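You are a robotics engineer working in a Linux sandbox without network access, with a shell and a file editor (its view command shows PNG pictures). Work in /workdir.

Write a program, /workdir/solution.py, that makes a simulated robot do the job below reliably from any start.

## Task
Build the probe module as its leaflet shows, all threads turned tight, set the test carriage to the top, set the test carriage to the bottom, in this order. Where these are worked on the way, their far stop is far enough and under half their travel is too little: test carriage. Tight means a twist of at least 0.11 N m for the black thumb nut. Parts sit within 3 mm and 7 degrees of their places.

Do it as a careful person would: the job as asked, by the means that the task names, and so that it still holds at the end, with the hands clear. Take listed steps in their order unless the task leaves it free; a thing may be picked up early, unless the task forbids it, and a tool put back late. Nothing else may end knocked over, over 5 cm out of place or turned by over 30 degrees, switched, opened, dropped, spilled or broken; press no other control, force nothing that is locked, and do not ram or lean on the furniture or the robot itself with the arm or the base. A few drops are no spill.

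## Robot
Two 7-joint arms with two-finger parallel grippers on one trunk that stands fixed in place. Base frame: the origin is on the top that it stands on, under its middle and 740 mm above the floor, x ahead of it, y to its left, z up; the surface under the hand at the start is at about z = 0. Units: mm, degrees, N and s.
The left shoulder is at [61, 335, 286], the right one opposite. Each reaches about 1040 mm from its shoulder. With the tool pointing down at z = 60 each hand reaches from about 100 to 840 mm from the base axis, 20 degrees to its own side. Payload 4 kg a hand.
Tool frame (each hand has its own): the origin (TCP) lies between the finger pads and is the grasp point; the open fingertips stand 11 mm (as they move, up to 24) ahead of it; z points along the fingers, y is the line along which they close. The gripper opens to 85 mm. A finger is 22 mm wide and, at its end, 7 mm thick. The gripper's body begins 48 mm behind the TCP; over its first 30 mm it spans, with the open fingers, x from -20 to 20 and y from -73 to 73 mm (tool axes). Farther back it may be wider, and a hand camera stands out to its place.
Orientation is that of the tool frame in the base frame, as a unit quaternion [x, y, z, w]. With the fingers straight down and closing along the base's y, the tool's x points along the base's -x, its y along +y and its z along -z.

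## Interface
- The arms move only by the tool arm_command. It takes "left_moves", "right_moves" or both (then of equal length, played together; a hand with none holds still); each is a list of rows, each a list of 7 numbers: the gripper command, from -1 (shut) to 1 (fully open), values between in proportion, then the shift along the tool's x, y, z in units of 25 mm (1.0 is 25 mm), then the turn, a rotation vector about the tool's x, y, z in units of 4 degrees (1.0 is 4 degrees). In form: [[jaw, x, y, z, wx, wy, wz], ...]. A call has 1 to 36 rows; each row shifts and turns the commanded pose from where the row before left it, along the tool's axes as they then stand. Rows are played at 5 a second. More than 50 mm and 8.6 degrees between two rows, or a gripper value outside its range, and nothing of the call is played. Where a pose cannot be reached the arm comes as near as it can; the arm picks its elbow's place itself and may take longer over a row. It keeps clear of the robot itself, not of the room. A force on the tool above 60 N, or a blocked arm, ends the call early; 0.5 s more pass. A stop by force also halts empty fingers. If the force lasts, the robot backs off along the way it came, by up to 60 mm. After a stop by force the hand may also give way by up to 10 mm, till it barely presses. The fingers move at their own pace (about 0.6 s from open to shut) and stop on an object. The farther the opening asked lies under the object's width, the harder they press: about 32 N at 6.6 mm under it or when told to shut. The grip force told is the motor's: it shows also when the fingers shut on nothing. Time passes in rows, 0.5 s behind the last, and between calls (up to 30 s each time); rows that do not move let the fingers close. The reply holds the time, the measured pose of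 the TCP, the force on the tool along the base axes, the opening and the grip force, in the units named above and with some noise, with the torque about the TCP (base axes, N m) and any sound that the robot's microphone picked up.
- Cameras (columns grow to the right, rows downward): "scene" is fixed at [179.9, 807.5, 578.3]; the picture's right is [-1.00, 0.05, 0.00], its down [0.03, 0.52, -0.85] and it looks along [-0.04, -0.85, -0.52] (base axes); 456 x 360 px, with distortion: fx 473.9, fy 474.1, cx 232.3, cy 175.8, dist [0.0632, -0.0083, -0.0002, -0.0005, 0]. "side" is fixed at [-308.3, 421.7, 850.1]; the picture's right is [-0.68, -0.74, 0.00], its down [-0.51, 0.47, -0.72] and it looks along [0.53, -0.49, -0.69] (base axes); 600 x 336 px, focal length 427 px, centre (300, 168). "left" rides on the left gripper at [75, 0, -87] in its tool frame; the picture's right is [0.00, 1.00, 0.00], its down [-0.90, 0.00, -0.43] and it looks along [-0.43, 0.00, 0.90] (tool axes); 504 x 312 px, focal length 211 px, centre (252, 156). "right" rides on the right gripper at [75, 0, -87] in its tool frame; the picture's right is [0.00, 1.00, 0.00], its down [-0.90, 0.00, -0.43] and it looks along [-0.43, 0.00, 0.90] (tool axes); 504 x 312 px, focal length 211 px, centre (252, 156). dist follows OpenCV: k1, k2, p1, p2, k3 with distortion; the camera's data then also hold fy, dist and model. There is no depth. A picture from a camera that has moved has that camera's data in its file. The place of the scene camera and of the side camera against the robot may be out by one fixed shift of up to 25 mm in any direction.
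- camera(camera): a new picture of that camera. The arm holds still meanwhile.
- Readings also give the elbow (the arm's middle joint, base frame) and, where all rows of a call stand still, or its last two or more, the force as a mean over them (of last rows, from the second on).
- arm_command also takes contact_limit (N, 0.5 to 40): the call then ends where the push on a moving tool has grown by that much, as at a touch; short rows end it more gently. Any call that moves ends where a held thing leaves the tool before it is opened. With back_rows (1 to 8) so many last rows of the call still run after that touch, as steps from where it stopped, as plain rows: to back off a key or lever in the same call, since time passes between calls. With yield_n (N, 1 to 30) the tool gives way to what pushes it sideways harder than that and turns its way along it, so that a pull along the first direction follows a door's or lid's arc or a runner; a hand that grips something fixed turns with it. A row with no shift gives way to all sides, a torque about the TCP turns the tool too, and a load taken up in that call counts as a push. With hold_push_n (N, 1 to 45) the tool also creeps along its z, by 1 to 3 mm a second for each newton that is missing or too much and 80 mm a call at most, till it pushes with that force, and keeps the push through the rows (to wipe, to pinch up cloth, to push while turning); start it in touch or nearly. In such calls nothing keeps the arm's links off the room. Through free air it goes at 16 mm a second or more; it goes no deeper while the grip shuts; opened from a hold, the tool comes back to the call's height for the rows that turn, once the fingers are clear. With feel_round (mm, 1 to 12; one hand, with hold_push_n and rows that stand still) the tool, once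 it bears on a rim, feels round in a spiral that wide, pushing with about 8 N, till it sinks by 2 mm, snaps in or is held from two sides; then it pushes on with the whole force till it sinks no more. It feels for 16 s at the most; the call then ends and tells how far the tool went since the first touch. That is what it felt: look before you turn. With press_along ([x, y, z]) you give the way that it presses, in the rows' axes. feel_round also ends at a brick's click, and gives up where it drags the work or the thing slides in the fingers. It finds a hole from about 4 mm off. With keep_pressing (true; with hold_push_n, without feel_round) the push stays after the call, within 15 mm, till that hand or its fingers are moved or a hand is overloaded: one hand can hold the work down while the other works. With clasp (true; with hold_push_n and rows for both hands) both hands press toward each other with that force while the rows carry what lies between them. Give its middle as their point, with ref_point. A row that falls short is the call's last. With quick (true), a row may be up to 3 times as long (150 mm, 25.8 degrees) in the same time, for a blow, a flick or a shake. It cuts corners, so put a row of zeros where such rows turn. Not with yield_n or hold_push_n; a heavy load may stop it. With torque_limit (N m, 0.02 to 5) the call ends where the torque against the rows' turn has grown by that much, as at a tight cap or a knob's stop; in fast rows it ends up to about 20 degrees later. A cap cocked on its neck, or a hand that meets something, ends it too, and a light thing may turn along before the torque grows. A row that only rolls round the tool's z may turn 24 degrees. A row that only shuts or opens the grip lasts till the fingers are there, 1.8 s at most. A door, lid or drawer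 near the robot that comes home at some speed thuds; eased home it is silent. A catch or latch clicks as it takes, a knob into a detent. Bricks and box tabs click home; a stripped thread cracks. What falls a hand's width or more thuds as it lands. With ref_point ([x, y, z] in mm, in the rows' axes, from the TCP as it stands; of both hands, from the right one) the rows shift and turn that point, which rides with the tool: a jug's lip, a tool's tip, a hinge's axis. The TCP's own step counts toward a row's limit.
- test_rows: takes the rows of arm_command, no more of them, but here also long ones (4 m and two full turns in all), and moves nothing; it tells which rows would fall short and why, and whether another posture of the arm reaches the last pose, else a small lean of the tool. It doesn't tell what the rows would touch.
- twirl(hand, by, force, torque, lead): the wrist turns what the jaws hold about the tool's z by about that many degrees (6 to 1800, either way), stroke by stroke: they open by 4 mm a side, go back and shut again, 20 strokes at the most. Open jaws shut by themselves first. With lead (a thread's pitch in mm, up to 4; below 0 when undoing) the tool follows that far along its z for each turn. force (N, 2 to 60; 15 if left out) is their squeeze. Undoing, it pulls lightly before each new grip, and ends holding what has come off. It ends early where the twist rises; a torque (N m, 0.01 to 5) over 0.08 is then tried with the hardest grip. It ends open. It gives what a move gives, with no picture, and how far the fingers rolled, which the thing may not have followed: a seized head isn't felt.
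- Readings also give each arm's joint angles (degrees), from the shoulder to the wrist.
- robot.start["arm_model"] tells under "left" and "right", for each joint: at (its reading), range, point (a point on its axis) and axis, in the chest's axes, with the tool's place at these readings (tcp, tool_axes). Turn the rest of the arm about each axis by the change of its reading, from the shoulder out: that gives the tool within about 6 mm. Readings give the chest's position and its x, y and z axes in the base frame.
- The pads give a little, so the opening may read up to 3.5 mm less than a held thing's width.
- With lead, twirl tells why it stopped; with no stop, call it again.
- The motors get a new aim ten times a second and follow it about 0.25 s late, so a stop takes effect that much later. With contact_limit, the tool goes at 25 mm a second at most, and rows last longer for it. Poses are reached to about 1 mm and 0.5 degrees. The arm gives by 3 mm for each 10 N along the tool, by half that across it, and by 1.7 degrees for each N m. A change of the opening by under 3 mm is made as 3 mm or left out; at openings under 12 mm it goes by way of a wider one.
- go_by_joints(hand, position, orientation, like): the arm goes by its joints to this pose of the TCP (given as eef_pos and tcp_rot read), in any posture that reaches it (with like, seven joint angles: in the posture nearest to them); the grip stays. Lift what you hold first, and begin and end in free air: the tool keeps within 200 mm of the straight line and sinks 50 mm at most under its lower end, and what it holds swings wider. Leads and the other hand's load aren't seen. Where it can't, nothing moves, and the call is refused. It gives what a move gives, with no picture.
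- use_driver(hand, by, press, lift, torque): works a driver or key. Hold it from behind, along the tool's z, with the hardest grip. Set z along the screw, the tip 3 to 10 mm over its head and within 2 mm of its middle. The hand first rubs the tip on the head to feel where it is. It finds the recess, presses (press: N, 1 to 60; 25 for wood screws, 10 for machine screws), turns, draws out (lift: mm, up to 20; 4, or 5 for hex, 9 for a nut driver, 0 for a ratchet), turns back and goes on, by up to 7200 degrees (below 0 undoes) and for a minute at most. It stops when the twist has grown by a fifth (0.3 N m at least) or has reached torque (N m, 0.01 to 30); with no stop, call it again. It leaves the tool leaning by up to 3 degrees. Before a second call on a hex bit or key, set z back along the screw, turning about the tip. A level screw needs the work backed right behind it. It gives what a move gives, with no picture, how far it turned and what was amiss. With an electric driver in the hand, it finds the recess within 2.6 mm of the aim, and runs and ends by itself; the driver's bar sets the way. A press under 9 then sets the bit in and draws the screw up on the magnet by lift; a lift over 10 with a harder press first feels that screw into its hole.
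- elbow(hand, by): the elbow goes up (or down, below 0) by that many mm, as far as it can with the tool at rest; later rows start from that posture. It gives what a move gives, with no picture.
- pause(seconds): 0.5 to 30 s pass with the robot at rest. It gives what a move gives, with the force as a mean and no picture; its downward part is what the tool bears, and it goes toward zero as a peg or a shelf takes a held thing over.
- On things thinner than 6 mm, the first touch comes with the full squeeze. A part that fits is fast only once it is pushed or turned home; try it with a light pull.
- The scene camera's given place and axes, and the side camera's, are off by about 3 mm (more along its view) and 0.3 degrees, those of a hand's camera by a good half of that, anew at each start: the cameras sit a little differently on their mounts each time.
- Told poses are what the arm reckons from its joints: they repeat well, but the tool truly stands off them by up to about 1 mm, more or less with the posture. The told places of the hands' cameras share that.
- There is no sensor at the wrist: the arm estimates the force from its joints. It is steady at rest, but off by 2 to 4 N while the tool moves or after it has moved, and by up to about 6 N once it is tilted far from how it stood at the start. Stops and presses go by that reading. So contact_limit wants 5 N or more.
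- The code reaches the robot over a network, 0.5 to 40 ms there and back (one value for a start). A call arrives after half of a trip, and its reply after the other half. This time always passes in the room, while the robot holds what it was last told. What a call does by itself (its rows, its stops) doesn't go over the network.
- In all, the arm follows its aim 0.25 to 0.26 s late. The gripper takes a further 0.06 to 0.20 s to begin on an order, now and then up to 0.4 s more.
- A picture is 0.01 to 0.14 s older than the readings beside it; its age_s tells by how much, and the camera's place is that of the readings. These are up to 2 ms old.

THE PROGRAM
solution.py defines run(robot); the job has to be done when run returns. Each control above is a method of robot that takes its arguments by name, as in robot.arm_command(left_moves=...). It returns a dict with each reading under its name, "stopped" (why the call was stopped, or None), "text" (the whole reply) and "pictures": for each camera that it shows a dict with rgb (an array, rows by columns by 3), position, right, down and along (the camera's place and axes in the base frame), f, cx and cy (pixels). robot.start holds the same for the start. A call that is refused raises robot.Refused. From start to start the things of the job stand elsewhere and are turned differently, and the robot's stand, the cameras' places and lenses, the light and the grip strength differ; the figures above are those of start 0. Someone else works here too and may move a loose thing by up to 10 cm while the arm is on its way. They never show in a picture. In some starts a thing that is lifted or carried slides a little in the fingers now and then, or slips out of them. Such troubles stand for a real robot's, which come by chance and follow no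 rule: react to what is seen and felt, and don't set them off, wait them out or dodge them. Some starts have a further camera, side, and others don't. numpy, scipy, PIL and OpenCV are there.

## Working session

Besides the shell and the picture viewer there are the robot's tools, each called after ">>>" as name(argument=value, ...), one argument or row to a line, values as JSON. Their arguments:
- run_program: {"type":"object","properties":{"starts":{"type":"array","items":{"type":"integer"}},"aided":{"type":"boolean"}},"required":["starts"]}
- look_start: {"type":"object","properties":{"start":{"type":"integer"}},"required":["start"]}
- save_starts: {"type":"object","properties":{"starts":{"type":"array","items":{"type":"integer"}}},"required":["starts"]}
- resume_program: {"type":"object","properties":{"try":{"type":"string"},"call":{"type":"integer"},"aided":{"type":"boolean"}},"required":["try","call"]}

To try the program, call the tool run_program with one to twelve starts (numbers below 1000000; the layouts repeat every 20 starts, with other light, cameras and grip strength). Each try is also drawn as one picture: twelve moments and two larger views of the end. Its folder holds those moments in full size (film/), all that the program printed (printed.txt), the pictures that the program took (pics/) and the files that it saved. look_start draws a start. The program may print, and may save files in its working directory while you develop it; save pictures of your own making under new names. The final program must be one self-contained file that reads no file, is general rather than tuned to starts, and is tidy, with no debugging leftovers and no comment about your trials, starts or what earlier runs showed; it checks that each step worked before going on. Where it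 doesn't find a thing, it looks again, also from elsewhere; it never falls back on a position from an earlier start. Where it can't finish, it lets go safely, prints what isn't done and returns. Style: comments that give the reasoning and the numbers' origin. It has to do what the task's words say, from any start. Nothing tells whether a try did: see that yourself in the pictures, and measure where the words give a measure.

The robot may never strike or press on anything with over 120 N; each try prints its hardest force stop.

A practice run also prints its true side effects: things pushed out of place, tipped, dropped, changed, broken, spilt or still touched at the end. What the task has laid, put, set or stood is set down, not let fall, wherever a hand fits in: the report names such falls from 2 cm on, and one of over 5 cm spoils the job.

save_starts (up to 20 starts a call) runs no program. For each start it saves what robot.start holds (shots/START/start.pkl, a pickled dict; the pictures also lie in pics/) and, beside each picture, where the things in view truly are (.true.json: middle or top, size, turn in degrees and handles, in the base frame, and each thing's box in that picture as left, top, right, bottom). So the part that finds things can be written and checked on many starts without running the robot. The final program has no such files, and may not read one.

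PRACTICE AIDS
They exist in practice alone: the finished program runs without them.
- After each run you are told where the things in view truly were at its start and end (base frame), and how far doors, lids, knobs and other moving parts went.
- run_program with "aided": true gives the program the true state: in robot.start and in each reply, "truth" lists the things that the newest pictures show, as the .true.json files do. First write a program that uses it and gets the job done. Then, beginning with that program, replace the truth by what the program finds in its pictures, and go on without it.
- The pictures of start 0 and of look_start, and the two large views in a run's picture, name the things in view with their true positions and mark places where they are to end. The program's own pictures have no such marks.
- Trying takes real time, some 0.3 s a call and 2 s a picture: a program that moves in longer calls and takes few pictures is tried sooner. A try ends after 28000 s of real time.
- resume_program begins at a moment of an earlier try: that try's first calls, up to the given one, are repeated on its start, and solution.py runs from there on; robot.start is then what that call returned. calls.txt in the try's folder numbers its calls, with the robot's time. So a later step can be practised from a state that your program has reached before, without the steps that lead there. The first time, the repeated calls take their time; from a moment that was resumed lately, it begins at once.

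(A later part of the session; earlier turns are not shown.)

```bash
cd /workdir && ls dev tmp && wc -l dev/*.py && cat dev/job.py
```

```text
dev:
arm.py
base0.py
build.py
chain.py
dbg.py
e1.py
e2.py
e3.py
e4.py
e5.py
e6.py
e7.py
e8.py
e9.py
ed.py
find.py
geom.py
head.py
job.py
kin.py
models.py
see.py
shape.py

tmp:
a.png
b.png
c.png
cal.py
crop.py
fake.py
geo.py
job_024.py
lg.sh
lib.py
log.txt
o1
o2
plans.py
r1.pkl
r2.pkl
rect.py
sight0.pkl
sight1.pkl
sight10.pkl
sight11.pkl
sight12.pkl
sight13.pkl
sight14.pkl
sight15.pkl
sight16.pkl
sight17.pkl
sight18.pkl
sight19.pkl
sight2.pkl
sight3.pkl
sight4.pkl
sight5.pkl
sight6.pkl
sight7.pkl
sight8.pkl
sight9.pkl
st.py
stand.pkl
stand2.pkl
state_0.pkl
t1.py
t10.py
t11.py
t12.py
t13.py
t14.py
t15.py
t16.py
t17.py
t18.py
t19.py
t2.py
t20.py
t21.py
t22.py
t23.py
t24.py
t25.py
t26.py
t3.py
t30.py
t31.py
t32.py
t33.py
t34.py
t35.py
t36.py
t37.py
t38.py
t39.py
t4.py
t40.py
t41.py
t42.py
t43.py
t44.py
t45.py
t46.py
t5.py
t50.py
t51.py
t52.py
t53.py
t54.py
t55.py
t6.py
t7.py
t8.py
t9.py
up.py
   321 dev/arm.py
    45 dev/base0.py
     6 dev/build.py
    65 dev/chain.py
    46 dev/dbg.py
    13 dev/e1.py
    43 dev/e2.py
    29 dev/e3.py
    34 dev/e4.py
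    10 dev/e5.py
   101 dev/e6.py
    13 dev/e7.py
    11 dev/e8.py
    15 dev/e9.py
     2 dev/ed.py
   299 dev/find.py
   229 dev/geom.py
    13 dev/head.py
   741 dev/job.py
    91 dev/kin.py
   139 dev/models.py
   192 dev/see.py
   136 dev/shape.py
  2594 total


# ----------------------------------------------------------------------------- ways to take hold

def grasps(part, tipped, lows, pitches, asides):
    """Tool poses that pinch a part so that it can be put down resting `tipped`, each with a cost.

    The fingertips are then at one of the heights `lows`; `asides` shift them across the part.
    """
    kind, body = part.kind, part.shape.solids[0]
    frame = part.pose @ resting(kind, tipped).inverse    # rides with the part, and is level once it rests so
    centre = resting(kind, tipped) @ body.centre
    axis = part.pose @ (body.centre + np.arange(0.25 - body.half[2], body.half[2], 0.5)[:, None] * UP)
    t = fingertip(width(kind))
    corners = np.array([[11, 0, t], [-11, 0, t]])
    floor = (part.pose @ part.shape.skin)[:, 2].min()
    for yaw in np.arange(0, 360.0, min(kind.period, 180) or 15):
        for pitch in pitches:
            R = pointing(yaw, float(pitch))
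            lean = angle(frame.R @ R[:, 2], -UP)
            # The fingers have to close level, and across the part's axis.
            if lean > 66 or np.abs(np.array([UP, part.pose.z]) @ frame.R @ R[:, 1]).max() > 0.15:
                continue
            for low in lows:
                for aside in asides:
                    p = centre - (t - 10) * R[:, 2] + aside * turn(UP, yaw) @ X
                    p[2] = low - (corners @ R.T)[:, 2].min()
                    tool = frame @ Pose(p, R)
                    tool = tool.shifted(max(0, floor + 1.8 - (tool @ corners)[:, 2].min()) * UP)
                    x, _, z = (tool.inverse @ axis).T
                    held = 0.5 * ((np.abs(x) < 9.5) & (z < t - 1)).sum()    # mm of its length that lie between the pads
                    if held > 4:
                        yield tool, lean / 5 + abs(aside) / 2 + max(0, 7 - held) + abs(low - lows[0]) / 4


def back(pose, by):
    return pose @ Pose([0, 0, -by])


# ----------------------------------------------------------------------------- the job

HOVER = STUD_TOP + 14    # the height of a part's underside while it is lined up over the plate
AWKWARD = 30.0    # a grasp that costs more than this is very flat or very tight
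RAISED = 65.0    # the carriage is lifted by this much to get at what lies under it: less than half its travel


class Job:
    def __init__(self, robot):
        if DBG.job: self.__dict__ = DBG.job; return  #dbg
        robot = Spy(robot)  #dbg
        self.link = Link(robot)
        DBG.link = self.link  #dbg
        self.arms = [Arm(self.link, name) for name in ("left", "right")]
        self.bench = Bench([Thing(MAST, Pose())] + [Thing(ARM_FOOT, Pose(arm.chain.shoulder)) for arm in self.arms])
        self.random = np.random.default_rng(0)
        self.holder_shift = np.zeros(3)    # how far the holder has been slid from its place

    # ---- getting about

    def other(self, arm):
        return self.arms[arm is self.arms[0]]

    def back_off(self, arm, things):
        """Gets a hand clear: up or back along its fingers, and once it is above the studs, to wherever there is room."""
        stations, lift = [arm.pose], self.bench.raised if self.bench.stand else 0
        while len(stations) < 8 and hand_gaps(arm.hand, stations[-1:], things, arm.load, LOOSE_TOP)[0] < SPARE:
            here, ways = stations[-1], [UP]
            if hand_gaps(arm.hand, [here], [], arm.load, STUD_TOP + lift)[0] > 5:
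                ways += [unit(way) for way in lattice([-1, 0, 1], [-1, 0, 1], [0, 1]) if way[:2].any()]
            if not arm.part or here.p[2] < PLATE + lift:
                ways.append(-here.z)
            ways = [here.way_to(here.shifted(25 * way), 5, 8) for way in ways]
            stations.append(max(ways, key=lambda way: np.minimum(clearance(arm.hand, way, things), SPARE).sum())[-1])
        note('  back off',[p.p.round() for p in stations])  #dbg
        arm.slide(*stations, pace=(15, 8))

    def travel(self, arm, posture, things):
        """Takes an arm to a posture. Its way by the joints is not exactly known, so that has to begin in the clear."""
        if hand_gaps(arm.hand, [arm.pose], things, arm.load, LOOSE_TOP)[0] < ROOM:
            self.back_off(arm, things)
        travel(arm, posture, things + self.other(arm).as_things())

    def park(self, arm, things):
        if np.abs(arm.joints - PARKED)[:6].max() > 2:
            self.travel(arm, PARKED, things)
        arm.busy = False

    def begin(self, plan, things=None):
        """Takes an arm to the first pose of a plan, with the other one out of its way."""
        arm, things = plan.arm, things or self.bench.things()
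        self.park(self.other(arm), things)
        arm.busy = True
        if not arm.part and arm.asked > plan.opening + 20:
            arm.set_opening(plan.opening)
        self.travel(arm, plan.posture, things)
        if not arm.part:
            arm.asked = plan.opening
        arm.slide(plan.route[0])

    @staticmethod
    def is_at(plan):
        return plan.arm.busy and np.abs(plan.posture - plan.arm.joints).max() < 12

    # ---- looking

    def survey(self):
        """Looks the whole bench over from above the height of anything on it."""
        # Nothing is known yet, so the hands stay high and the elbows within 110 mm outside the shoulders.
        unknown = [box(100, 900, -600, 700, 0, 290), box(-400, 900, -600, self.arms[1].chain.shoulder[1] - 110, 0, 1200)]
        things = self.bench.fixed + [Thing(Shape([solid], 400), Pose()) for solid in unknown]
        views = [arm.look() for arm in self.arms]
        for arm in self.arms:
            if arm.pose.p[2] < 345:
                arm.slide(arm.pose.shifted((345 - arm.pose.p[2]) * UP))
        for shift in (0, 80):
            for arm in self.arms:
                for x, y, yaw in ((220, 250, -90), (420, 250, -90), (420, 20, -90), (220, 20, -90), (300, 130, 0)):
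                    pose = Pose([x + shift, arm.side * (y + shift), 335], pointing(arm.side * yaw))
                    if plan := cheapest([Option(0, [pose], 85)], [arm], things):
                        self.begin(plan, things)
                        views.append(arm.look())
            if self.bench.find_stand(views):
                return self.bench.update(views, REACHED)
        raise Trouble("the test stand was not found")

    def inspect(self, spot, sought=None):
        """Looks at a spot on the bench from somewhere that shows the ground about it; from elsewhere each time."""
        things = self.bench.things()
        ground = lattice([-20, 0, 20], [-20, 0, 20], [8]) + [*spot[:2], 0]
        ground = ground[np.min([thing.distance(ground) for thing in self.bench.steady], 0) > 3]
        options = []
        for yaw, pitch, distance in lattice(np.arange(0, 360, 30), [0, 20, 40], [240, 280]) if len(ground) else ():
            # The spot is to show 12 degrees above the picture's middle, clear of the fingers.
            R = pointing(yaw, pitch)
            camera = ground.mean(0) - distance * pointing(yaw, pitch + 13)[:, 2]
            hidden = 1 - in_sight(camera, ground, self.bench.steady).mean()
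            tool = Pose(camera - R @ self.arms[0].nominal.p, R)
            options.append(Option(25 * hidden + pitch / 20 + self.random.uniform(0, 2), [tool], 60))
        if plan := cheapest(options, self.arms, things):
            note('INSPECT',np.round(spot),plan.arm.name,round(plan.route[0].yaw),round(180-plan.route[0].tilt),round(plan.cost,1))  #dbg
            self.begin(plan)
            self.bench.update([plan.arm.look()], square(spot, 170), sought)

    def locate(self, kind):
        """A likely sighting of a kind. Hints are followed up by turns with a search under the plate and from the hand outward."""
        bench = self.bench
        for again in (False, True):
            hand = max(self.arms, key=lambda arm: arm.busy).pose.p * [1, 1, 0]
            spots = sorted(lattice(np.arange(110, 600, 200), np.arange(-330, 400, 170), [0]), key=lambda spot: np.linalg.norm(spot - hand))
            spots = [*bench.stand @ np.array([[-35.0, 0, 0], [45, 0, 0]]), *spots]
            followed, searched = [], 0
            while searched < len(spots):
                hints = sorted((part for part in bench.sightings if part.kind is kind), key=lambda part: -part.score)
                if bench.best(kind) and bench.best(kind).score > LIKELY:
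                    return bench.best(kind)
                hints = [part.middle for part in hints if sum(np.linalg.norm(part.middle - spot) < 25 for spot in followed) < 2]
                if hints and len(followed) <= searched:
                    followed.append(hints[0])
                    self.inspect(hints[0], kind)
                else:
                    self.inspect(spots[searched], kind)
                    searched += 1
            if not again and bench.raised < 10:
                self.move_carriage(RAISED)
        raise Lost(f"the {kind.name} was not found")

    # ---- taking a part

    def vantage(self, above, x):
        """A pose for a first look at the plate, far enough from the one above the seat at x to give depth."""
        return above.shifted(((35 if x < 10 else -30) - x) * self.bench.stand.R[:, 0])

    def place_options(self, kind, grip, x):
        """Ways to bring a part that is held like this home: a pose to look from, one above the seat, and the seat."""
        for yaw in np.arange(0, 360.0, kind.period or 15):
            home = self.bench.carriage.pose @ Pose([x, 0, kind.seat], turn(UP, yaw)) @ grip.inverse
            above = home.shifted((HOVER - kind.seat) * UP)
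            cost = abs(wrap(home.yaw - self.bench.stand.yaw, 180)) / 30
            yield Option(cost, [self.vantage(above, x), above, home], round(width(kind)) + 7)

    def plan_place(self, arm, kind, grip, x, things):
        return cheapest(self.place_options(kind, grip, x), [arm], things)

    def plan_aside(self, arm, kind, grip, tipped, things):
        """A way to stand a part that is held like this on a free spot between the robot and the stand's sides."""
        if kind is BOARD and not tipped:
            homes = [holder.pose @ grip.inverse for holder in things if holder.shape is HOLDER.shape]
            return cheapest([Option(0, [down.shifted(90 * UP), down], 46) for down in homes], [arm], things)
        spots = self.bench.stand @ lattice(np.arange(-160, 41, 40), np.arange(-200, 181, 40), [0])
        spots = spots[spots[:, 0] > 140]
        room = np.min([thing.distance(spots + z * UP) for thing in things for z in (10, 45)], 0) - kind.shape.radius
        merit = np.linalg.norm(spots - arm.pose.p * [1, 1, 0], axis=1) / 100 + np.maximum(70 - room, 0) / 8
        options = []
        for i in [i for i in np.argsort(merit)[:8] if room[i] > 25]:
            for yaw in np.arange(0, 360.0, 30):
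                rest = Pose(spots[i], turn(UP, yaw)) @ resting(kind, tipped)
                # The hand that rights a lying part comes from its top, so that should point away from the stand.
                outward = np.sign((self.bench.stand.inverse @ spots[i])[1]) * self.bench.stand.R[:, 1]
                down = rest @ grip.inverse
                options.append(Option(merit[i] + 5 * bool(tipped) * (1 - rest.z @ outward), [down.shifted(90 * UP), down],
                                      min(round(width(kind)) + 14, 85)))
        return cheapest(options, [arm], things)

    def plan_pick(self, part, x):
        """How to take a part, and how it is to rest if it must be put down for a better grip first (else None)."""
        kind, things = part.kind, self.bench.things(part)
        rise = (17 if kind is BOARD and part.pose.tilt < 20 else 2) * UP    # the board has to come out of its slot

        def attempt(tipped, ways, onward):
            options = [Option(cost + extra, [back(tool, 120), back(tool, 50), tool], min(round(width(kind)) + room, 85))
                       for tool, cost in ways for room, extra in ((14, 0), (7, 3))]
            known = {}

            def further(arm, plan):
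                grip = plan.route[-1].inverse @ part.pose
                skin = part.pose @ part.shape.skin
                shown = max(in_sight(tool @ arm.mount.p, skin, things).mean() for tool in plan.route[:2])
                way_out = along([tool.shifted(rise) @ grip for tool in plan.route[::-1]])
                room = clearance(part.shape, way_out, things)
                if shown < 0.6 or room.min() < min(room[0], 2) - 1:
                    return np.inf
                # Grips that differ by a turn of the part that leaves it the same are put down in the same way.
                rested = resting(kind, tipped) @ grip.inverse
                heading = wrap(rested.yaw, kind.period or 1) if not tipped else rested.yaw
                key = (arm, round(heading / 20), *np.round(grip.p), *np.round(grip.z, 1))
                if key not in known:
                    known[key] = onward(arm, grip)
                return 6 * (1 - shown) + known[key].cost / 2 if known[key] else np.inf

            return cheapest(options, self.arms, things, further)

        if self.bench.raised < 10:
            pitches = range(-45, 46, 15) if kind.period > 90 else range(-30, 31, 15)
            ways = grasps(part, 0, (kind.low, kind.low + 2.5, kind.low + 8), pitches, (0, -4, 4))
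            if plan := attempt(0, ways, lambda arm, grip: self.plan_place(arm, kind, grip, x, things)):
                return plan, None
        if kind is BOARD and not part.lying:
            return None, None
        # A hand can right a part by a quarter turn at most. One that is upside down, or lies the wrong way, is laid down first.
        for tipped in (0, *kind.rests[:part.pose.tilt > 20]):
< truncated lines 383-612 >
...  _, above, home = [bench.carriage.pose @ before.inverse @ pose for pose in plan.route]
            arm.slide(above)
            if not self.insert(arm, home):
                arm.ease()
                arm.slide(Pose([*arm.pose.p[:2], above.p[2]], above.R), pace=(10, 8))
                continue
            part = self.let_go(arm, plan.opening)
            part.pose = bench.carriage.pose @ Pose([x, 0, kind.seat], (bench.carriage.pose.inverse @ home @ arm.grip).R)
            bench.seated.append(part)
            arm.slide(Pose([*arm.pose.p[:2], above.p[2]], arm.aim.R), pace=(15, 8))
            return part
        self.set_aside(arm)
        raise Trouble(f"the {kind.name} would not go into its place")

    def press_home(self, part, excess):
        """Pushes a part the last of its way with the shut fingertips."""
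        top = part.pose @ (part.shape.skin[:, 2].max() * UP)
        options = []
        for yaw in np.arange(0, 360.0, 15):
            touch = Pose(top + (fingertip(0) + 1) * UP, pointing(yaw))
            options.append(Option(0, [touch.shifted(max(HOVER - top[2], excess + 15) * UP), touch], 0))
        plan = cheapest(options, self.arms, self.bench.things(part))
        if not plan:
            raise Trouble(f"the fingers cannot get at the {part.kind.name}")
        arm, (above, touch) = plan.arm, plan.route
        self.begin(plan)
        arm.set_opening(0)
        arm.slide(touch.shifted((excess + 8) * UP), pace=(20, 8))
        arm.feel_to((touch.shifted(-3 * UP), 1.5))
        note('  touch',(arm.pose.p-touch.p).round(1),arm.force)  #dbg
        arm.press(max(part.kind.push, 20), rows=8)
        note('  pressed',(arm.pose.p-touch.p).round(1),arm.force)  #dbg
        arm.ease()
        arm.slide(above, pace=(15, 8))

    def excess(self, part):
        """Looks at a part on the plate from the side: by how many mm does it stand too high? None if it is not there."""
        bench, options = self.bench, []
        spot, mount = part.middle, self.arms[0].nominal
        for bearing, yaw, pitch in lattice([-120, -105, -90, -75, -60, 60, 75, 90, 105, 120], np.arange(0, 360, 30), [0, 25]):
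            # From 45 degrees above, a millimetre of height makes most of a pixel.
            eye, R = spot + 150 * (bench.stand.R @ turn(UP, bearing) @ X + UP), pointing(yaw, pitch)
            right, down, depth = (spot - eye) @ R @ mount.R
            if abs(right) < 0.9 * depth and -0.5 * depth < down < 0.15 * depth:
                best = 115 if part.kind is BOARD else 90    # from right beside it, the board would be seen edge-on
                options.append(Option(abs(abs(bearing) - best) / 10 + self.random.uniform(0, 1), [Pose(eye - R @ mount.p, R)], 36))
        plan = cheapest(options, self.arms, bench.things())
        if not plan:
            raise Trouble(f"there is no view of the {part.kind.name}")
        self.begin(plan)
        view = plan.arm.look()
        others = bench.things(part)
        # One view leaves the distance open, but that is the same for the part as for the plate.
        carriage = refine(bench.carriage, [view], bench.things(bench.carriage), [1.1, 1.1, 0.3, 0.01, 0.01, 0.1], search=1.6)
        seen = Thing(part.shape, carriage @ bench.carriage.pose.inverse @ part.pose)
        shifts = lattice([-0.7, 0, 0.7], [0], np.arange(-2.5, 24, 0.5))
        # Upright edges tell nothing of the height, so each edge counts by how far it moves when the part is raised.
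        edges = view.outline(seen, others)
        weights = np.abs((unit(view.project(edges.points + UP) - edges.pixels) * edges.normals).sum(1))
        scores = view.agreement(edges, shifts) @ weights / max(weights.sum(), 15) if len(weights) else np.zeros(len(shifts))
        keep('check',dict(call=DBG.calls,kind=part.kind.name,pose=(seen.pose.p,seen.pose.R),camera=(view.camera.p,view.camera.R)))  #dbg
        # Rings along a part, such as the spring's coils, repeat; the seat is given the benefit of the doubt.
        best = (scores * np.where(shifts[:, 2] < 2, 1, 0.85)).argmax()
        seen.pose = seen.pose.shifted(shifts[best])
        score = scores[best] * (0.3 + 0.7 * paint_share(seen, [Cues(view, bench.steady)], others))
        note('CHECK',part.kind.name,shifts[best],round(scores[best],2),round(score,2),'else',shifts[(scores*(shifts[:,2]>2.9)).argmax()],(scores*(shifts[:,2]>2.9)).max().round(2),(carriage.p-bench.carriage.pose.p).round(1),plan.arm.name,round(plan.route[0].yaw),part.middle.round(1),true(part.kind.name,part.middle))  #dbg
        return shifts[best, 2] if score > HINT else None

    def check(self, part):
        """Makes sure that a part that has been put in sits in its place; one that stands proud is pressed down first."""
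        excess = self.excess(part)
        if excess is None or excess > 2:
            excess = self.excess(part)
        if excess is not None and excess > 2 and part.kind is not NUT:
            self.press_home(part, excess)
            excess = self.excess(part)
        if excess is not None and excess <= 2:
            return
        # A nut that stands proud is turned again; any other part is loose again.
        if excess is None or part.kind is not NUT:
            self.bench.seated.remove(part)
        if excess is not None:
            part.pose, part.score = part.pose.shifted(excess * UP), SURE
            self.bench.sightings += [part] * (part.kind is not NUT)
        raise Trouble(f"the {part.kind.name} does not sit in its place")

    def tighten(self, nut, x):
        """Screws a nut down onto the cover, stroke by stroke, till it is tight."""
        bench, options = self.bench, []
        rise = (NUT.low + fingertip(width(NUT))) * UP
        to_go = nut.pose.p[2] - bench.raised - NUT_TIGHT
        for yaw, sweep in lattice(np.arange(0, 360, 15), [180, 120]):
            grip = Pose(nut.pose.p + rise, pointing(yaw))
            route = [self.vantage(grip.shifted(19 * UP), x), grip.shifted(19 * UP), grip]
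            route += [grip.shifted(-to_go * UP).turned(a) for a in np.linspace(0, sweep, 5)[1:]]
            options.append(Option(1500 / sweep, route, 27))
        plan = cheapest(options, self.arms, bench.things(nut))
        if not plan:
            raise Trouble("there is no room to turn the thumb nut")
        arm, (_, above, grip, *_, end) = plan.arm, plan.route
        note('TIGHTEN',arm.name,round(grip.yaw),round(end.yaw),round(plan.cost,1),plan.posture.round())  #dbg
        self.begin(plan)
        views = [arm.look()]
        arm.slide(above)
        self.sight_stand(views + [arm.look()])
        grip = Pose(nut.pose.p + rise, grip.R)
        if arm.feel_to((grip, 5)) and arm.pose.p[2] > grip.p[2] + 2.5:
            raise Trouble("the fingers met something on their way to the thumb nut")

        def rolled(pose):
            return wrap(grip.yaw - pose.yaw - 150) + 150

        def roll(pose, by):
            return [pose.turned(a) for a in np.linspace(0, by, int(abs(by) / 23.5) + 2)]

        # The wrist's torque reading wanders by 0.15 N m, so the nut counts as tight once three strokes running have been
        # stopped by 0.3 N m. With a weak grip the pads slip first; that takes 0.2 N m, and is given two turns to spare.
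        balked = 0
        while balked < 3 and to_go > -2 * THREAD_PITCH:
            arm.asked = 0
            # A first row that stands still lasts till the fingers are shut or open. The hand then bears down a little,
            # or it would lift the carriage by the nut.
            limit = {"torque_limit": 0.3} if to_go < THREAD_PITCH / 2 else {}
            stopped = arm.play([arm.aim] + roll(arm.aim.shifted(-1.5 * UP), rolled(end)), **limit)
            if arm.opening < width(NUT) - 5:
                raise Trouble("the thumb nut is not between the fingers")
            balked = balked + 1 if stopped else 0
            advance = max(rolled(arm.pose), 10) / 360 * THREAD_PITCH
            nut.pose = nut.pose.shifted(-np.clip(to_go, 0, advance) * UP)
            to_go -= advance
            note('  stroke',round(to_go,2),(arm.pose.p-nut.pose.p-rise).round(1),round(rolled(arm.pose)),arm.opening,arm.force,arm.reading('moment'))  #dbg
            arm.asked = plan.opening
            arm.play(roll(arm.aim, -rolled(arm.aim)) + [Pose(nut.pose.p + rise, grip.R)], rest=0)
        arm.slide(above, pace=(15, 8))

    def build_in(self, kind, x):
        """One step of the leaflet. After trouble it goes on from where it got to."""
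        bench = self.bench
        there = [part for part in bench.seated if part.kind is kind and abs((bench.stand.inverse @ part.pose.p)[0] - x) < 10]
        part = there[0] if there else self.place(self.fetch(kind, x), x)
        if kind is NUT:
            self.tighten(part, x)
        elif kind.push > 15:
            self.press_home(part, 2)
        self.check(part)
        self.return_holder()

    def return_holder(self):
        """Slides the holder back as far as there is room, if it has been moved by much: within 50 mm it counts as in place."""
        for _ in range(3):
            off = np.linalg.norm(self.holder_shift)
            if off > 35:
                with suppress(Blocked):
                    self.slide_holder([self.holder_shift * (left / off - 1) for left in (0, 10, 20, 30)])

    # ---- the carriage

    def move_carriage(self, *heights):
        """Takes the carriage by its handle to each of these heights in turn; it is eased against the stops at the ends."""
        bench = self.bench
        riding = [bench.carriage] + bench.seated
        still = bench.things(*riding)
        bare = Thing(Shape(CARRIAGE.solids[:-1], 2.5), bench.carriage.pose)
        options = []
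        for yaw, lean, outward in lattice([90, -90], [10, 20, 30, 45], [0, 7, 14, 20]):
            # The fingers close across the handle, and lean away from the module.
            R = bench.stand.R @ pointing(yaw, lean * np.sign(yaw))
            tool = Pose(bench.carriage.pose @ (HANDLE - outward * Y) - (fingertip(15) - 9) * R[:, 2], R)
            ends = [tool.shifted((height - bench.raised) * UP) for height in (max(heights), heights[-1])]
            route = [back(tool, 110), back(tool, 50), tool, *ends, back(ends[-1], 110)]
            for opening in (32, 24):
                gap = clearance(gripper(opening), along(route[:3]), [bare] + bench.seated).min()
                if gap > 2:
                    options.append(Option(lean / 15 + outward / 4 + max(0, 10 - gap) + (opening < 30), route, opening))
        plan = cheapest(options, self.arms, still)
        if not plan:
            raise Blocked("there is no way to the carriage's handle")
        arm, before = plan.arm, bench.carriage.pose
        note('CARRIAGE',heights,arm.name,round(plan.route[2].yaw),round(180-plan.route[2].tilt),(before.inverse@plan.route[2]).p.round(1),plan.opening,round(plan.cost,1),plan.posture.round())  #dbg
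        self.begin(plan)
        views = [arm.look()]
        arm.slide(plan.route[1])
        self.sight_stand(views + [arm.look()])
        tool = bench.carriage.pose @ before.inverse @ plan.route[2]
        arm.slide(back(tool, 30))
        if arm.feel_to((tool, 5)) and np.linalg.norm(arm.pose.p - tool.p) > 3:
            raise Trouble("the fingers met something on their way to the handle")
        arm.set_opening(0)
        note('  shut',arm.opening,(arm.pose.p-tool.p).round(1),arm.force)  #dbg
        reached = []
        if 11 < arm.opening < 18:
            below = arm.pose.p[2] - bench.raised
            for height in heights:
                way = np.sign(height - bench.raised)
                goal = Pose([*tool.p[:2], below + height], tool.R)
                legs = [(goal.shifted(-8 * way * UP), 5), (goal.shifted(4 * way * UP), 2)] if height in (0, TRAVEL) else [(goal, 5)]
                touched = arm.feel_to(*legs, limit=15)
                self.link.call("pause", seconds=1.0)
                bench.move_carriage(bench.carriage.pose.shifted((np.clip(arm.pose.p[2] - below, 0, TRAVEL) - bench.raised) * UP))
                note('  moved',round(bench.raised,1),touched,arm.force,arm.opening)  #dbg
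                arm.look(); note('  truth',true('carriage'))  #dbg
                reached.append(abs(bench.raised - height) < 3)
            # The hand gives way after a touch, and takes the carriage with it.
            arm.play([arm.pose.shifted(-2 * (heights[-1] == 0) * UP)])
        arm.set_opening(plan.opening)
        arm.slide(back(arm.aim, 50), pace=(15, 8))
        views = [arm.look()]
        arm.slide(back(arm.aim, 60))
        self.sight_stand(views + [arm.look()])
        note('  truth',true('carriage'))  #dbg
        if not (reached and all(reached) and abs(bench.raised - heights[-1]) < 3):
            raise Trouble("the carriage did not go where it should")

    # ---- the whole

    def recover(self):
        """After trouble: gets the hands clear and empty."""
        for arm in self.arms:
            if arm.part and arm.opening < width(arm.part.kind) - 5:
                arm.part = None
            if arm.busy:
                if not arm.part and arm.asked == 0:
                    arm.set_opening(min(arm.opening + 10, 85))
                self.back_off(arm, self.bench.things() if self.bench.stand else [])
            if arm.part:
                self.set_aside(arm)

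    def persist(self, step):
        """Tries a step till it goes without trouble, up to five times."""
        why = None
        for _ in range(5):
            try:
                if why:
                    self.recover()
                return step()
            except Lost:
                raise
            except Trouble as trouble:
                why = str(trouble)
                if isinstance(trouble, Dropped):
                    for arm in self.arms:
                        arm.part = None
            note('TROUBLE',why); DBG.troubles+=1  #dbg
            if DBG.troubles>MAX_TROUBLES: raise Lost('practice: '+why)  #dbg
        raise Trouble(why)

    def finish(self):
        self.recover()
        for arm in self.arms:
            if self.bench.stand:
                self.park(arm, self.bench.things())


def run(robot):
    resumed = restore(robot)  #dbg
    job = Job(robot)
    steps = [("finding the things", job.survey)]
    steps += [(f"the {kind.name}", lambda kind=kind, x=x: job.build_in(kind, x)) for kind, x in STEPS]
    steps += [("the carriage's run to the top and the bottom", lambda: job.move_carriage(TRAVEL, 0))]
    if resumed: steps = steps[-resumed[1]:]  #dbg
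    try:
        while steps:
            save(job,len(steps))  #dbg
            job.persist(steps[0][1])
            steps.pop(0)
    except Trouble as trouble:
        print(f"Stopped, because {trouble}. Not done: {', '.join(name for name, _ in steps)}.")
    try:
        job.persist(job.finish)
    except Trouble as trouble:
        print(f"The hands are not clear, because {trouble}.")
    note('END',len(steps))  #dbg
```

```bash
cd /workdir && sed -n 205,450p dev/job.py
```

```text
        """How to take a part, and how it is to rest if it must be put down for a better grip first (else None)."""
        kind, things = part.kind, self.bench.things(part)
        rise = (17 if kind is BOARD and part.pose.tilt < 20 else 2) * UP    # the board has to come out of its slot

        def attempt(tipped, ways, onward):
            options = [Option(cost + extra, [back(tool, 120), back(tool, 50), tool], min(round(width(kind)) + room, 85))
                       for tool, cost in ways for room, extra in ((14, 0), (7, 3))]
            known = {}

            def further(arm, plan):
                grip = plan.route[-1].inverse @ part.pose
                skin = part.pose @ part.shape.skin
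                shown = max(in_sight(tool @ arm.mount.p, skin, things).mean() for tool in plan.route[:2])
                way_out = along([tool.shifted(rise) @ grip for tool in plan.route[::-1]])
                room = clearance(part.shape, way_out, things)
                if shown < 0.6 or room.min() < min(room[0], 2) - 1:
                    return np.inf
                # Grips that differ by a turn of the part that leaves it the same are put down in the same way.
                rested = resting(kind, tipped) @ grip.inverse
                heading = wrap(rested.yaw, kind.period or 1) if not tipped else rested.yaw
                key = (arm, round(heading / 20), *np.round(grip.p), *np.round(grip.z, 1))
                if key not in known:
                    known[key] = onward(arm, grip)
                return 6 * (1 - shown) + known[key].cost / 2 if known[key] else np.inf

            return cheapest(options, self.arms, things, further)

        if self.bench.raised < 10:
            pitches = range(-45, 46, 15) if kind.period > 90 else range(-30, 31, 15)
            ways = grasps(part, 0, (kind.low, kind.low + 2.5, kind.low + 8), pitches, (0, -4, 4))
            if plan := attempt(0, ways, lambda arm, grip: self.plan_place(arm, kind, grip, x, things)):
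                return plan, None
        if kind is BOARD and not part.lying:
            return None, None
        # A hand can right a part by a quarter turn at most. One that is upside down, or lies the wrong way, is laid down first.
        for tipped in (0, *kind.rests[:part.pose.tilt > 20]):
            lows = sorted({max(1.8, kind.low + by) for by in (8, 0, -8, -16)}, key=lambda low: abs(low - kind.low))
            ways = grasps(part, tipped, [1.8, 5] if tipped else lows, (0, 15, 30, 35, 45, -15, -30, -45, -55, -60, -65), (0, -6, 6))
            if plan := attempt(tipped, ways, lambda arm, grip: self.plan_aside(arm, kind, grip, tipped, things)):
                return plan, tipped
        return None, None

    def fetch(self, kind, x):
        """Ends with a part of this kind in a hand, held so that it can be brought home; gives that arm."""
        bench, seen, stuck = self.bench, [], 0
        for _ in range(16):
            part = self.locate(kind)
            plan, tipped = self.plan_pick(part, x)
            note('PLAN',kind.name,part.middle.round(1),round(part.pose.tilt),round(part.pose.yaw),round(part.score,2),*((plan.arm.name,'yaw',round(plan.route[-1].yaw),'lean',round(180-plan.route[-1].tilt),'open',plan.opening,'cost',round(plan.cost,1),'tipped',tipped,plan.posture.round()) if plan else ['none']),true(kind.name,part.middle))  #dbg
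            if not plan or plan.cost > AWKWARD and stuck < 2:
                # It may only have been seen badly, so it is looked at again before room is made.
                stuck += 1
                if stuck % 2 == 0:
                    self.make_room(part)
                self.inspect(part.middle, kind)
                seen = []
            elif not (seen and self.is_at(plan)):
                self.begin(plan)
                seen = [plan.arm.look()]
                bench.update(seen, square(part.middle, 120), kind)
            else:
                taken, seen = self.pick(part, plan, seen), []
                if taken and tipped is None:
                    return plan.arm
                if taken:
                    self.set_aside(plan.arm, tipped)
                    if bench.raised > 10:
                        self.move_carriage(0)
        raise Trouble(f"the {kind.name} could not be taken")

    def make_room(self, part):
        """Gets the carriage out of the way of a part, or the board's holder out of the way of the carriage."""
        bench = self.bench
        with suppress(Blocked):
            if bench.raised > 10:
                self.move_carriage(0)
            elif part.kind is BOARD and not part.lying:
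                self.clear_holder(part)
            elif bench.carriage.distance(part.middle) < 90:
                self.move_carriage(RAISED)

    def take_hold(self, part, plan, views):
        """Shuts the fingers on a part after a second look from nearer; tells whether it is between them."""
        arm, bench, kind = plan.arm, self.bench, part.kind
        far, near, tool = plan.route[:3]
        others, grip = bench.things(part), tool.inverse @ part.pose
        arm.asked = plan.opening
        arm.slide(far, near)
        views = views + [arm.look()]
        there = bench.confirm(part, views)
        tool = part.pose @ grip.inverse
        if not there or hand_gaps(arm.hand, [tool], others)[0] < -0.5:
            arm.slide(far)
            self.inspect(part.middle, kind)
            return False
        arm.slide(back(tool, 45))
        if arm.feel_to((tool, 5)) and np.linalg.norm(arm.pose.p - tool.p) > 2.5:
            raise Trouble(f"the fingers met something on their way to the {kind.name}")
        # Shutting centres the part between the fingers.
        grip.p[[0, 2]] = (arm.pose.inverse @ part.pose).p[[0, 2]]
        arm.set_opening(0)
        note('  shut',arm.opening,arm.reading('gripper_force'),(arm.pose.p-tool.p).round(1),arm.force)  #dbg
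        bench.sightings = [other for other in bench.sightings if not other.overlaps(part)]
        if not -4 < arm.opening - width(kind) < 2.5:
            arm.set_opening(min(max(plan.opening, arm.opening + 8), 85))
            arm.slide(near, far, pace=(15, 8))
            self.inspect(part.middle, kind)
            return False
        arm.grip = grip
        return True

    def pick(self, part, plan, views):
        """Takes a part and lifts it clear; tells whether it is in the hand."""
        if not self.take_hold(part, plan, views):
            return False
        arm, kind, grip, others = plan.arm, part.kind, plan.arm.grip, self.bench.things(part)
        arm.part, tool = part, arm.aim
        # The part still stands on the bench, so its height is known, and one view tells where it is across the pads.
        view = arm.look()
        self.see_load(arm,View({'rgb':view.rgb,'f':view.f,'cx':view.centre[0]+.5,'cy':view.centre[1]+.5},view.camera,view.own),view.tool)  #dbg
        seen = refine(Thing(part.shape, view.tool @ grip), [view], others, [2, 0.2, 0.01, 0.01, 0.01, 0.01], view.tool.R, 2.4)
        arm.grip = view.tool.inverse @ seen
        note('  grip',(arm.grip.p-grip.p).round(1))  #dbg
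        rise = (17 if kind is BOARD else 2) * UP
        arm.slide(tool.shifted(rise), back(tool, 50).shifted(rise), pace=(8, 8))
        arm.slide(back(tool, 120).shifted(rise))
        self.see_load(arm)  #dbg
        return True

    def slide_holder(self, shifts):
        """Slides the holder along the bench by one of these shifts; the earlier ones are preferred."""
        bench, holder = self.bench, self.locate(HOLDER)
        load = [part for part in bench.loose if part.kind is BOARD and holder.distance(part.middle) < 12]
        things = bench.things(holder, *load)
        options = []
        for rank, shift in enumerate(shifts):
            room = clearance(holder.shape, along([holder.pose, holder.pose.shifted(shift)]), things)
            if room.min() > min(room[0], 4) - 0.5:
                for tool, cost in grasps(holder, 0, [HOLDER.low], range(-45, 46, 15), [0]):
                    route = [back(tool, 120), back(tool, 50), tool, tool.shifted(shift), back(tool.shifted(shift), 60)]
                    options.append(Option(cost + 3 * np.sqrt(rank), route, 50))
        plan = cheapest(options, self.arms, things)
        if not plan:
            raise Blocked("the holder cannot be moved")
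        arm, shift = plan.arm, plan.route[3].p - plan.route[2].p
        note('HOLDER',holder.pose.p.round(),shift,arm.name,round(plan.cost,1))  #dbg
        self.begin(plan)
        if self.take_hold(holder, plan, [arm.look()]):
            before = arm.pose.p
            arm.feel_to((arm.aim.shifted(shift + 0.5 * UP), 4), limit=10)
            shift = (arm.pose.p - before) * [1, 1, 0]
            for part in (holder, *load):
                part.pose = part.pose.shifted(shift)
            bench.sightings.append(holder)
            self.holder_shift = self.holder_shift + shift
            arm.ease()
            arm.set_opening(plan.opening)
            arm.slide(back(arm.aim, 60), pace=(15, 8))

    def clear_holder(self, board):
        """Slides the holder to where a hand has room to take the board straight from above."""
        things = [thing for thing in self.bench.things(board) if thing.shape is not HOLDER.shape]
        tools = [tool for tool, _ in grasps(board, 0, [BOARD.low], [0], [0])]
        shifts = lattice(np.arange(-120, 121, 10), np.arange(-120, 121, 10), [0])
        room = np.max([clearance(gripper(50), [tool.shifted(shift + z * UP) for shift in shifts for z in (0, 40, 80)], things)
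                       .reshape(-1, 3).min(1) for tool in tools], 0)
        self.slide_holder(sorted(shifts[(room > 10) & shifts.any(1)], key=np.linalg.norm)[:40])

    def see_load(self, arm, v=None, t=None):
        """A view past the load, after checking that it is still there."""
        view = v or arm.look()
        if v: view.tool = t  #dbg
        load = Thing(arm.part.shape, view.tool @ arm.grip)
        out = []  #dbg
        for sp in ([3,.3,.01,.01,.01,.01],[3,.3,3,.01,4,.01]):  #dbg
            p = refine(load,[view],[],sp,view.tool.R); d = view.tool.inverse @ p  #dbg
            out += [(d.p-arm.grip.p).round(1),Rotation.from_matrix(d.R@arm.grip.R.T).as_rotvec(degrees=True)[1].round(1),match(Thing(load.shape,p),[view])[0].round(2)]  #dbg
        note('  in hand',match(load,[view])[0].round(2),*out,'w',arm.opening,'true',[((np.array(t[0])-load.middle)@view.tool.R,t[1]) for t in true(arm.part.kind.name,load.middle)])  #dbg
        keep('hand',dict(call=DBG.calls,kind=arm.part.kind.name,grip=(arm.grip.p,arm.grip.R),tool=(view.tool.p,view.tool.R),camera=(view.camera.p,view.camera.R),opening=arm.opening,true=true(arm.part.kind.name,load.middle)))  #dbg
        if arm.opening < width(arm.part.kind) - 5:
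            raise Dropped(f"the {arm.part.kind.name} is no longer in the hand")
        view.own.append(load)
        return view

    # ---- putting a part down

    def let_go(self, arm, opening):
        part, arm.part = arm.part, None
        part.pose = arm.pose @ arm.grip
        arm.ease()
        arm.set_opening(opening)
        return part

    def set_aside(self, arm, tipped=0):
        """Stands the load on a free spot of the bench."""
        kind = arm.part.kind
        for looked in range(4):
            plan = self.plan_aside(arm, kind, arm.grip, tipped, self.bench.things())
            if not plan:
                break
            above, down = plan.route
            note('ASIDE',down.p.round(),round(down.yaw),round(180-down.tilt),plan.posture.round())  #dbg
            if looked and self.is_at(plan):
                arm.slide(above, down.shifted(15 * UP), pace=(20, 8))
                arm.feel_to((down.shifted(3 * UP), 4), (down.shifted(-6 * UP), 1), limit=5)
                note('  down',(arm.pose.p-down.p).round(1),arm.force)  #dbg
                part = self.let_go(arm, plan.opening)
                part.pose, part.score = down @ arm.grip, SURE + 0.1
                self.bench.sightings.append(part)
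                return arm.slide(down.shifted(30 * UP), above, pace=(15, 8))
            self.begin(plan)
            self.bench.update([self.see_load(arm)], square((down @ arm.grip).p, 120))
        raise Trouble(f"there is no free spot for the {kind.name}")

    def sight_stand(self, views):
        """Fits the carriage to views from this posture; they share the arm's small errors, which so drop out."""
        bench = self.bench
        before = bench.carriage.pose  #dbg
        bench.move_carriage(refine(bench.carriage, views, bench.things(bench.carriage), [1.1, 1.1, 0.7, 0.01, 0.01, 0.2], search=1.6))
        note('  stand',(bench.carriage.pose.p-before.p).round(1),bench.carriage.pose.p.round(1),round(bench.carriage.pose.yaw,2),match(bench.carriage,views,bench.things(bench.carriage))[0].round(2))  #dbg

    def insert(self, arm, home):
        """Lowers the load toward its seat, feeling for the way in where it catches; tells whether it got there."""
        kind = arm.part.kind
        mouth = kind.mouth - kind.seat

        def excess():
            return arm.pose.p[2] - home.p[2]

        def up(by):
            return Pose([*arm.aim.p[:2], home.p[2] + by], home.R)

        arm.feel_to((up(mouth + 3), 5), (up(mouth - 3), 1.5), (up(2), 4), (up(-2), 1.2))
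        note('  insert',(arm.pose.p-home.p).round(1),arm.force)  #dbg
        slack = 5 if kind is WHEEL else 2.2
        if excess() > slack:
            # A chamfer often takes it in by itself.
            arm.press(7, rows=10)
            note('  nudge',(arm.pose.p-home.p).round(1),arm.force)  #dbg
        for _ in range(2):
            if excess() > slack:
                arm.press(9, rows=3, feel_round=2 if kind is BOARD else 4)
                note('  feel',(arm.pose.p-home.p).round(1),arm.force)  #dbg
                arm.ease()
        # The pads hold a little over 20 N by friction.
        arm.press(min(kind.push, 15))
```

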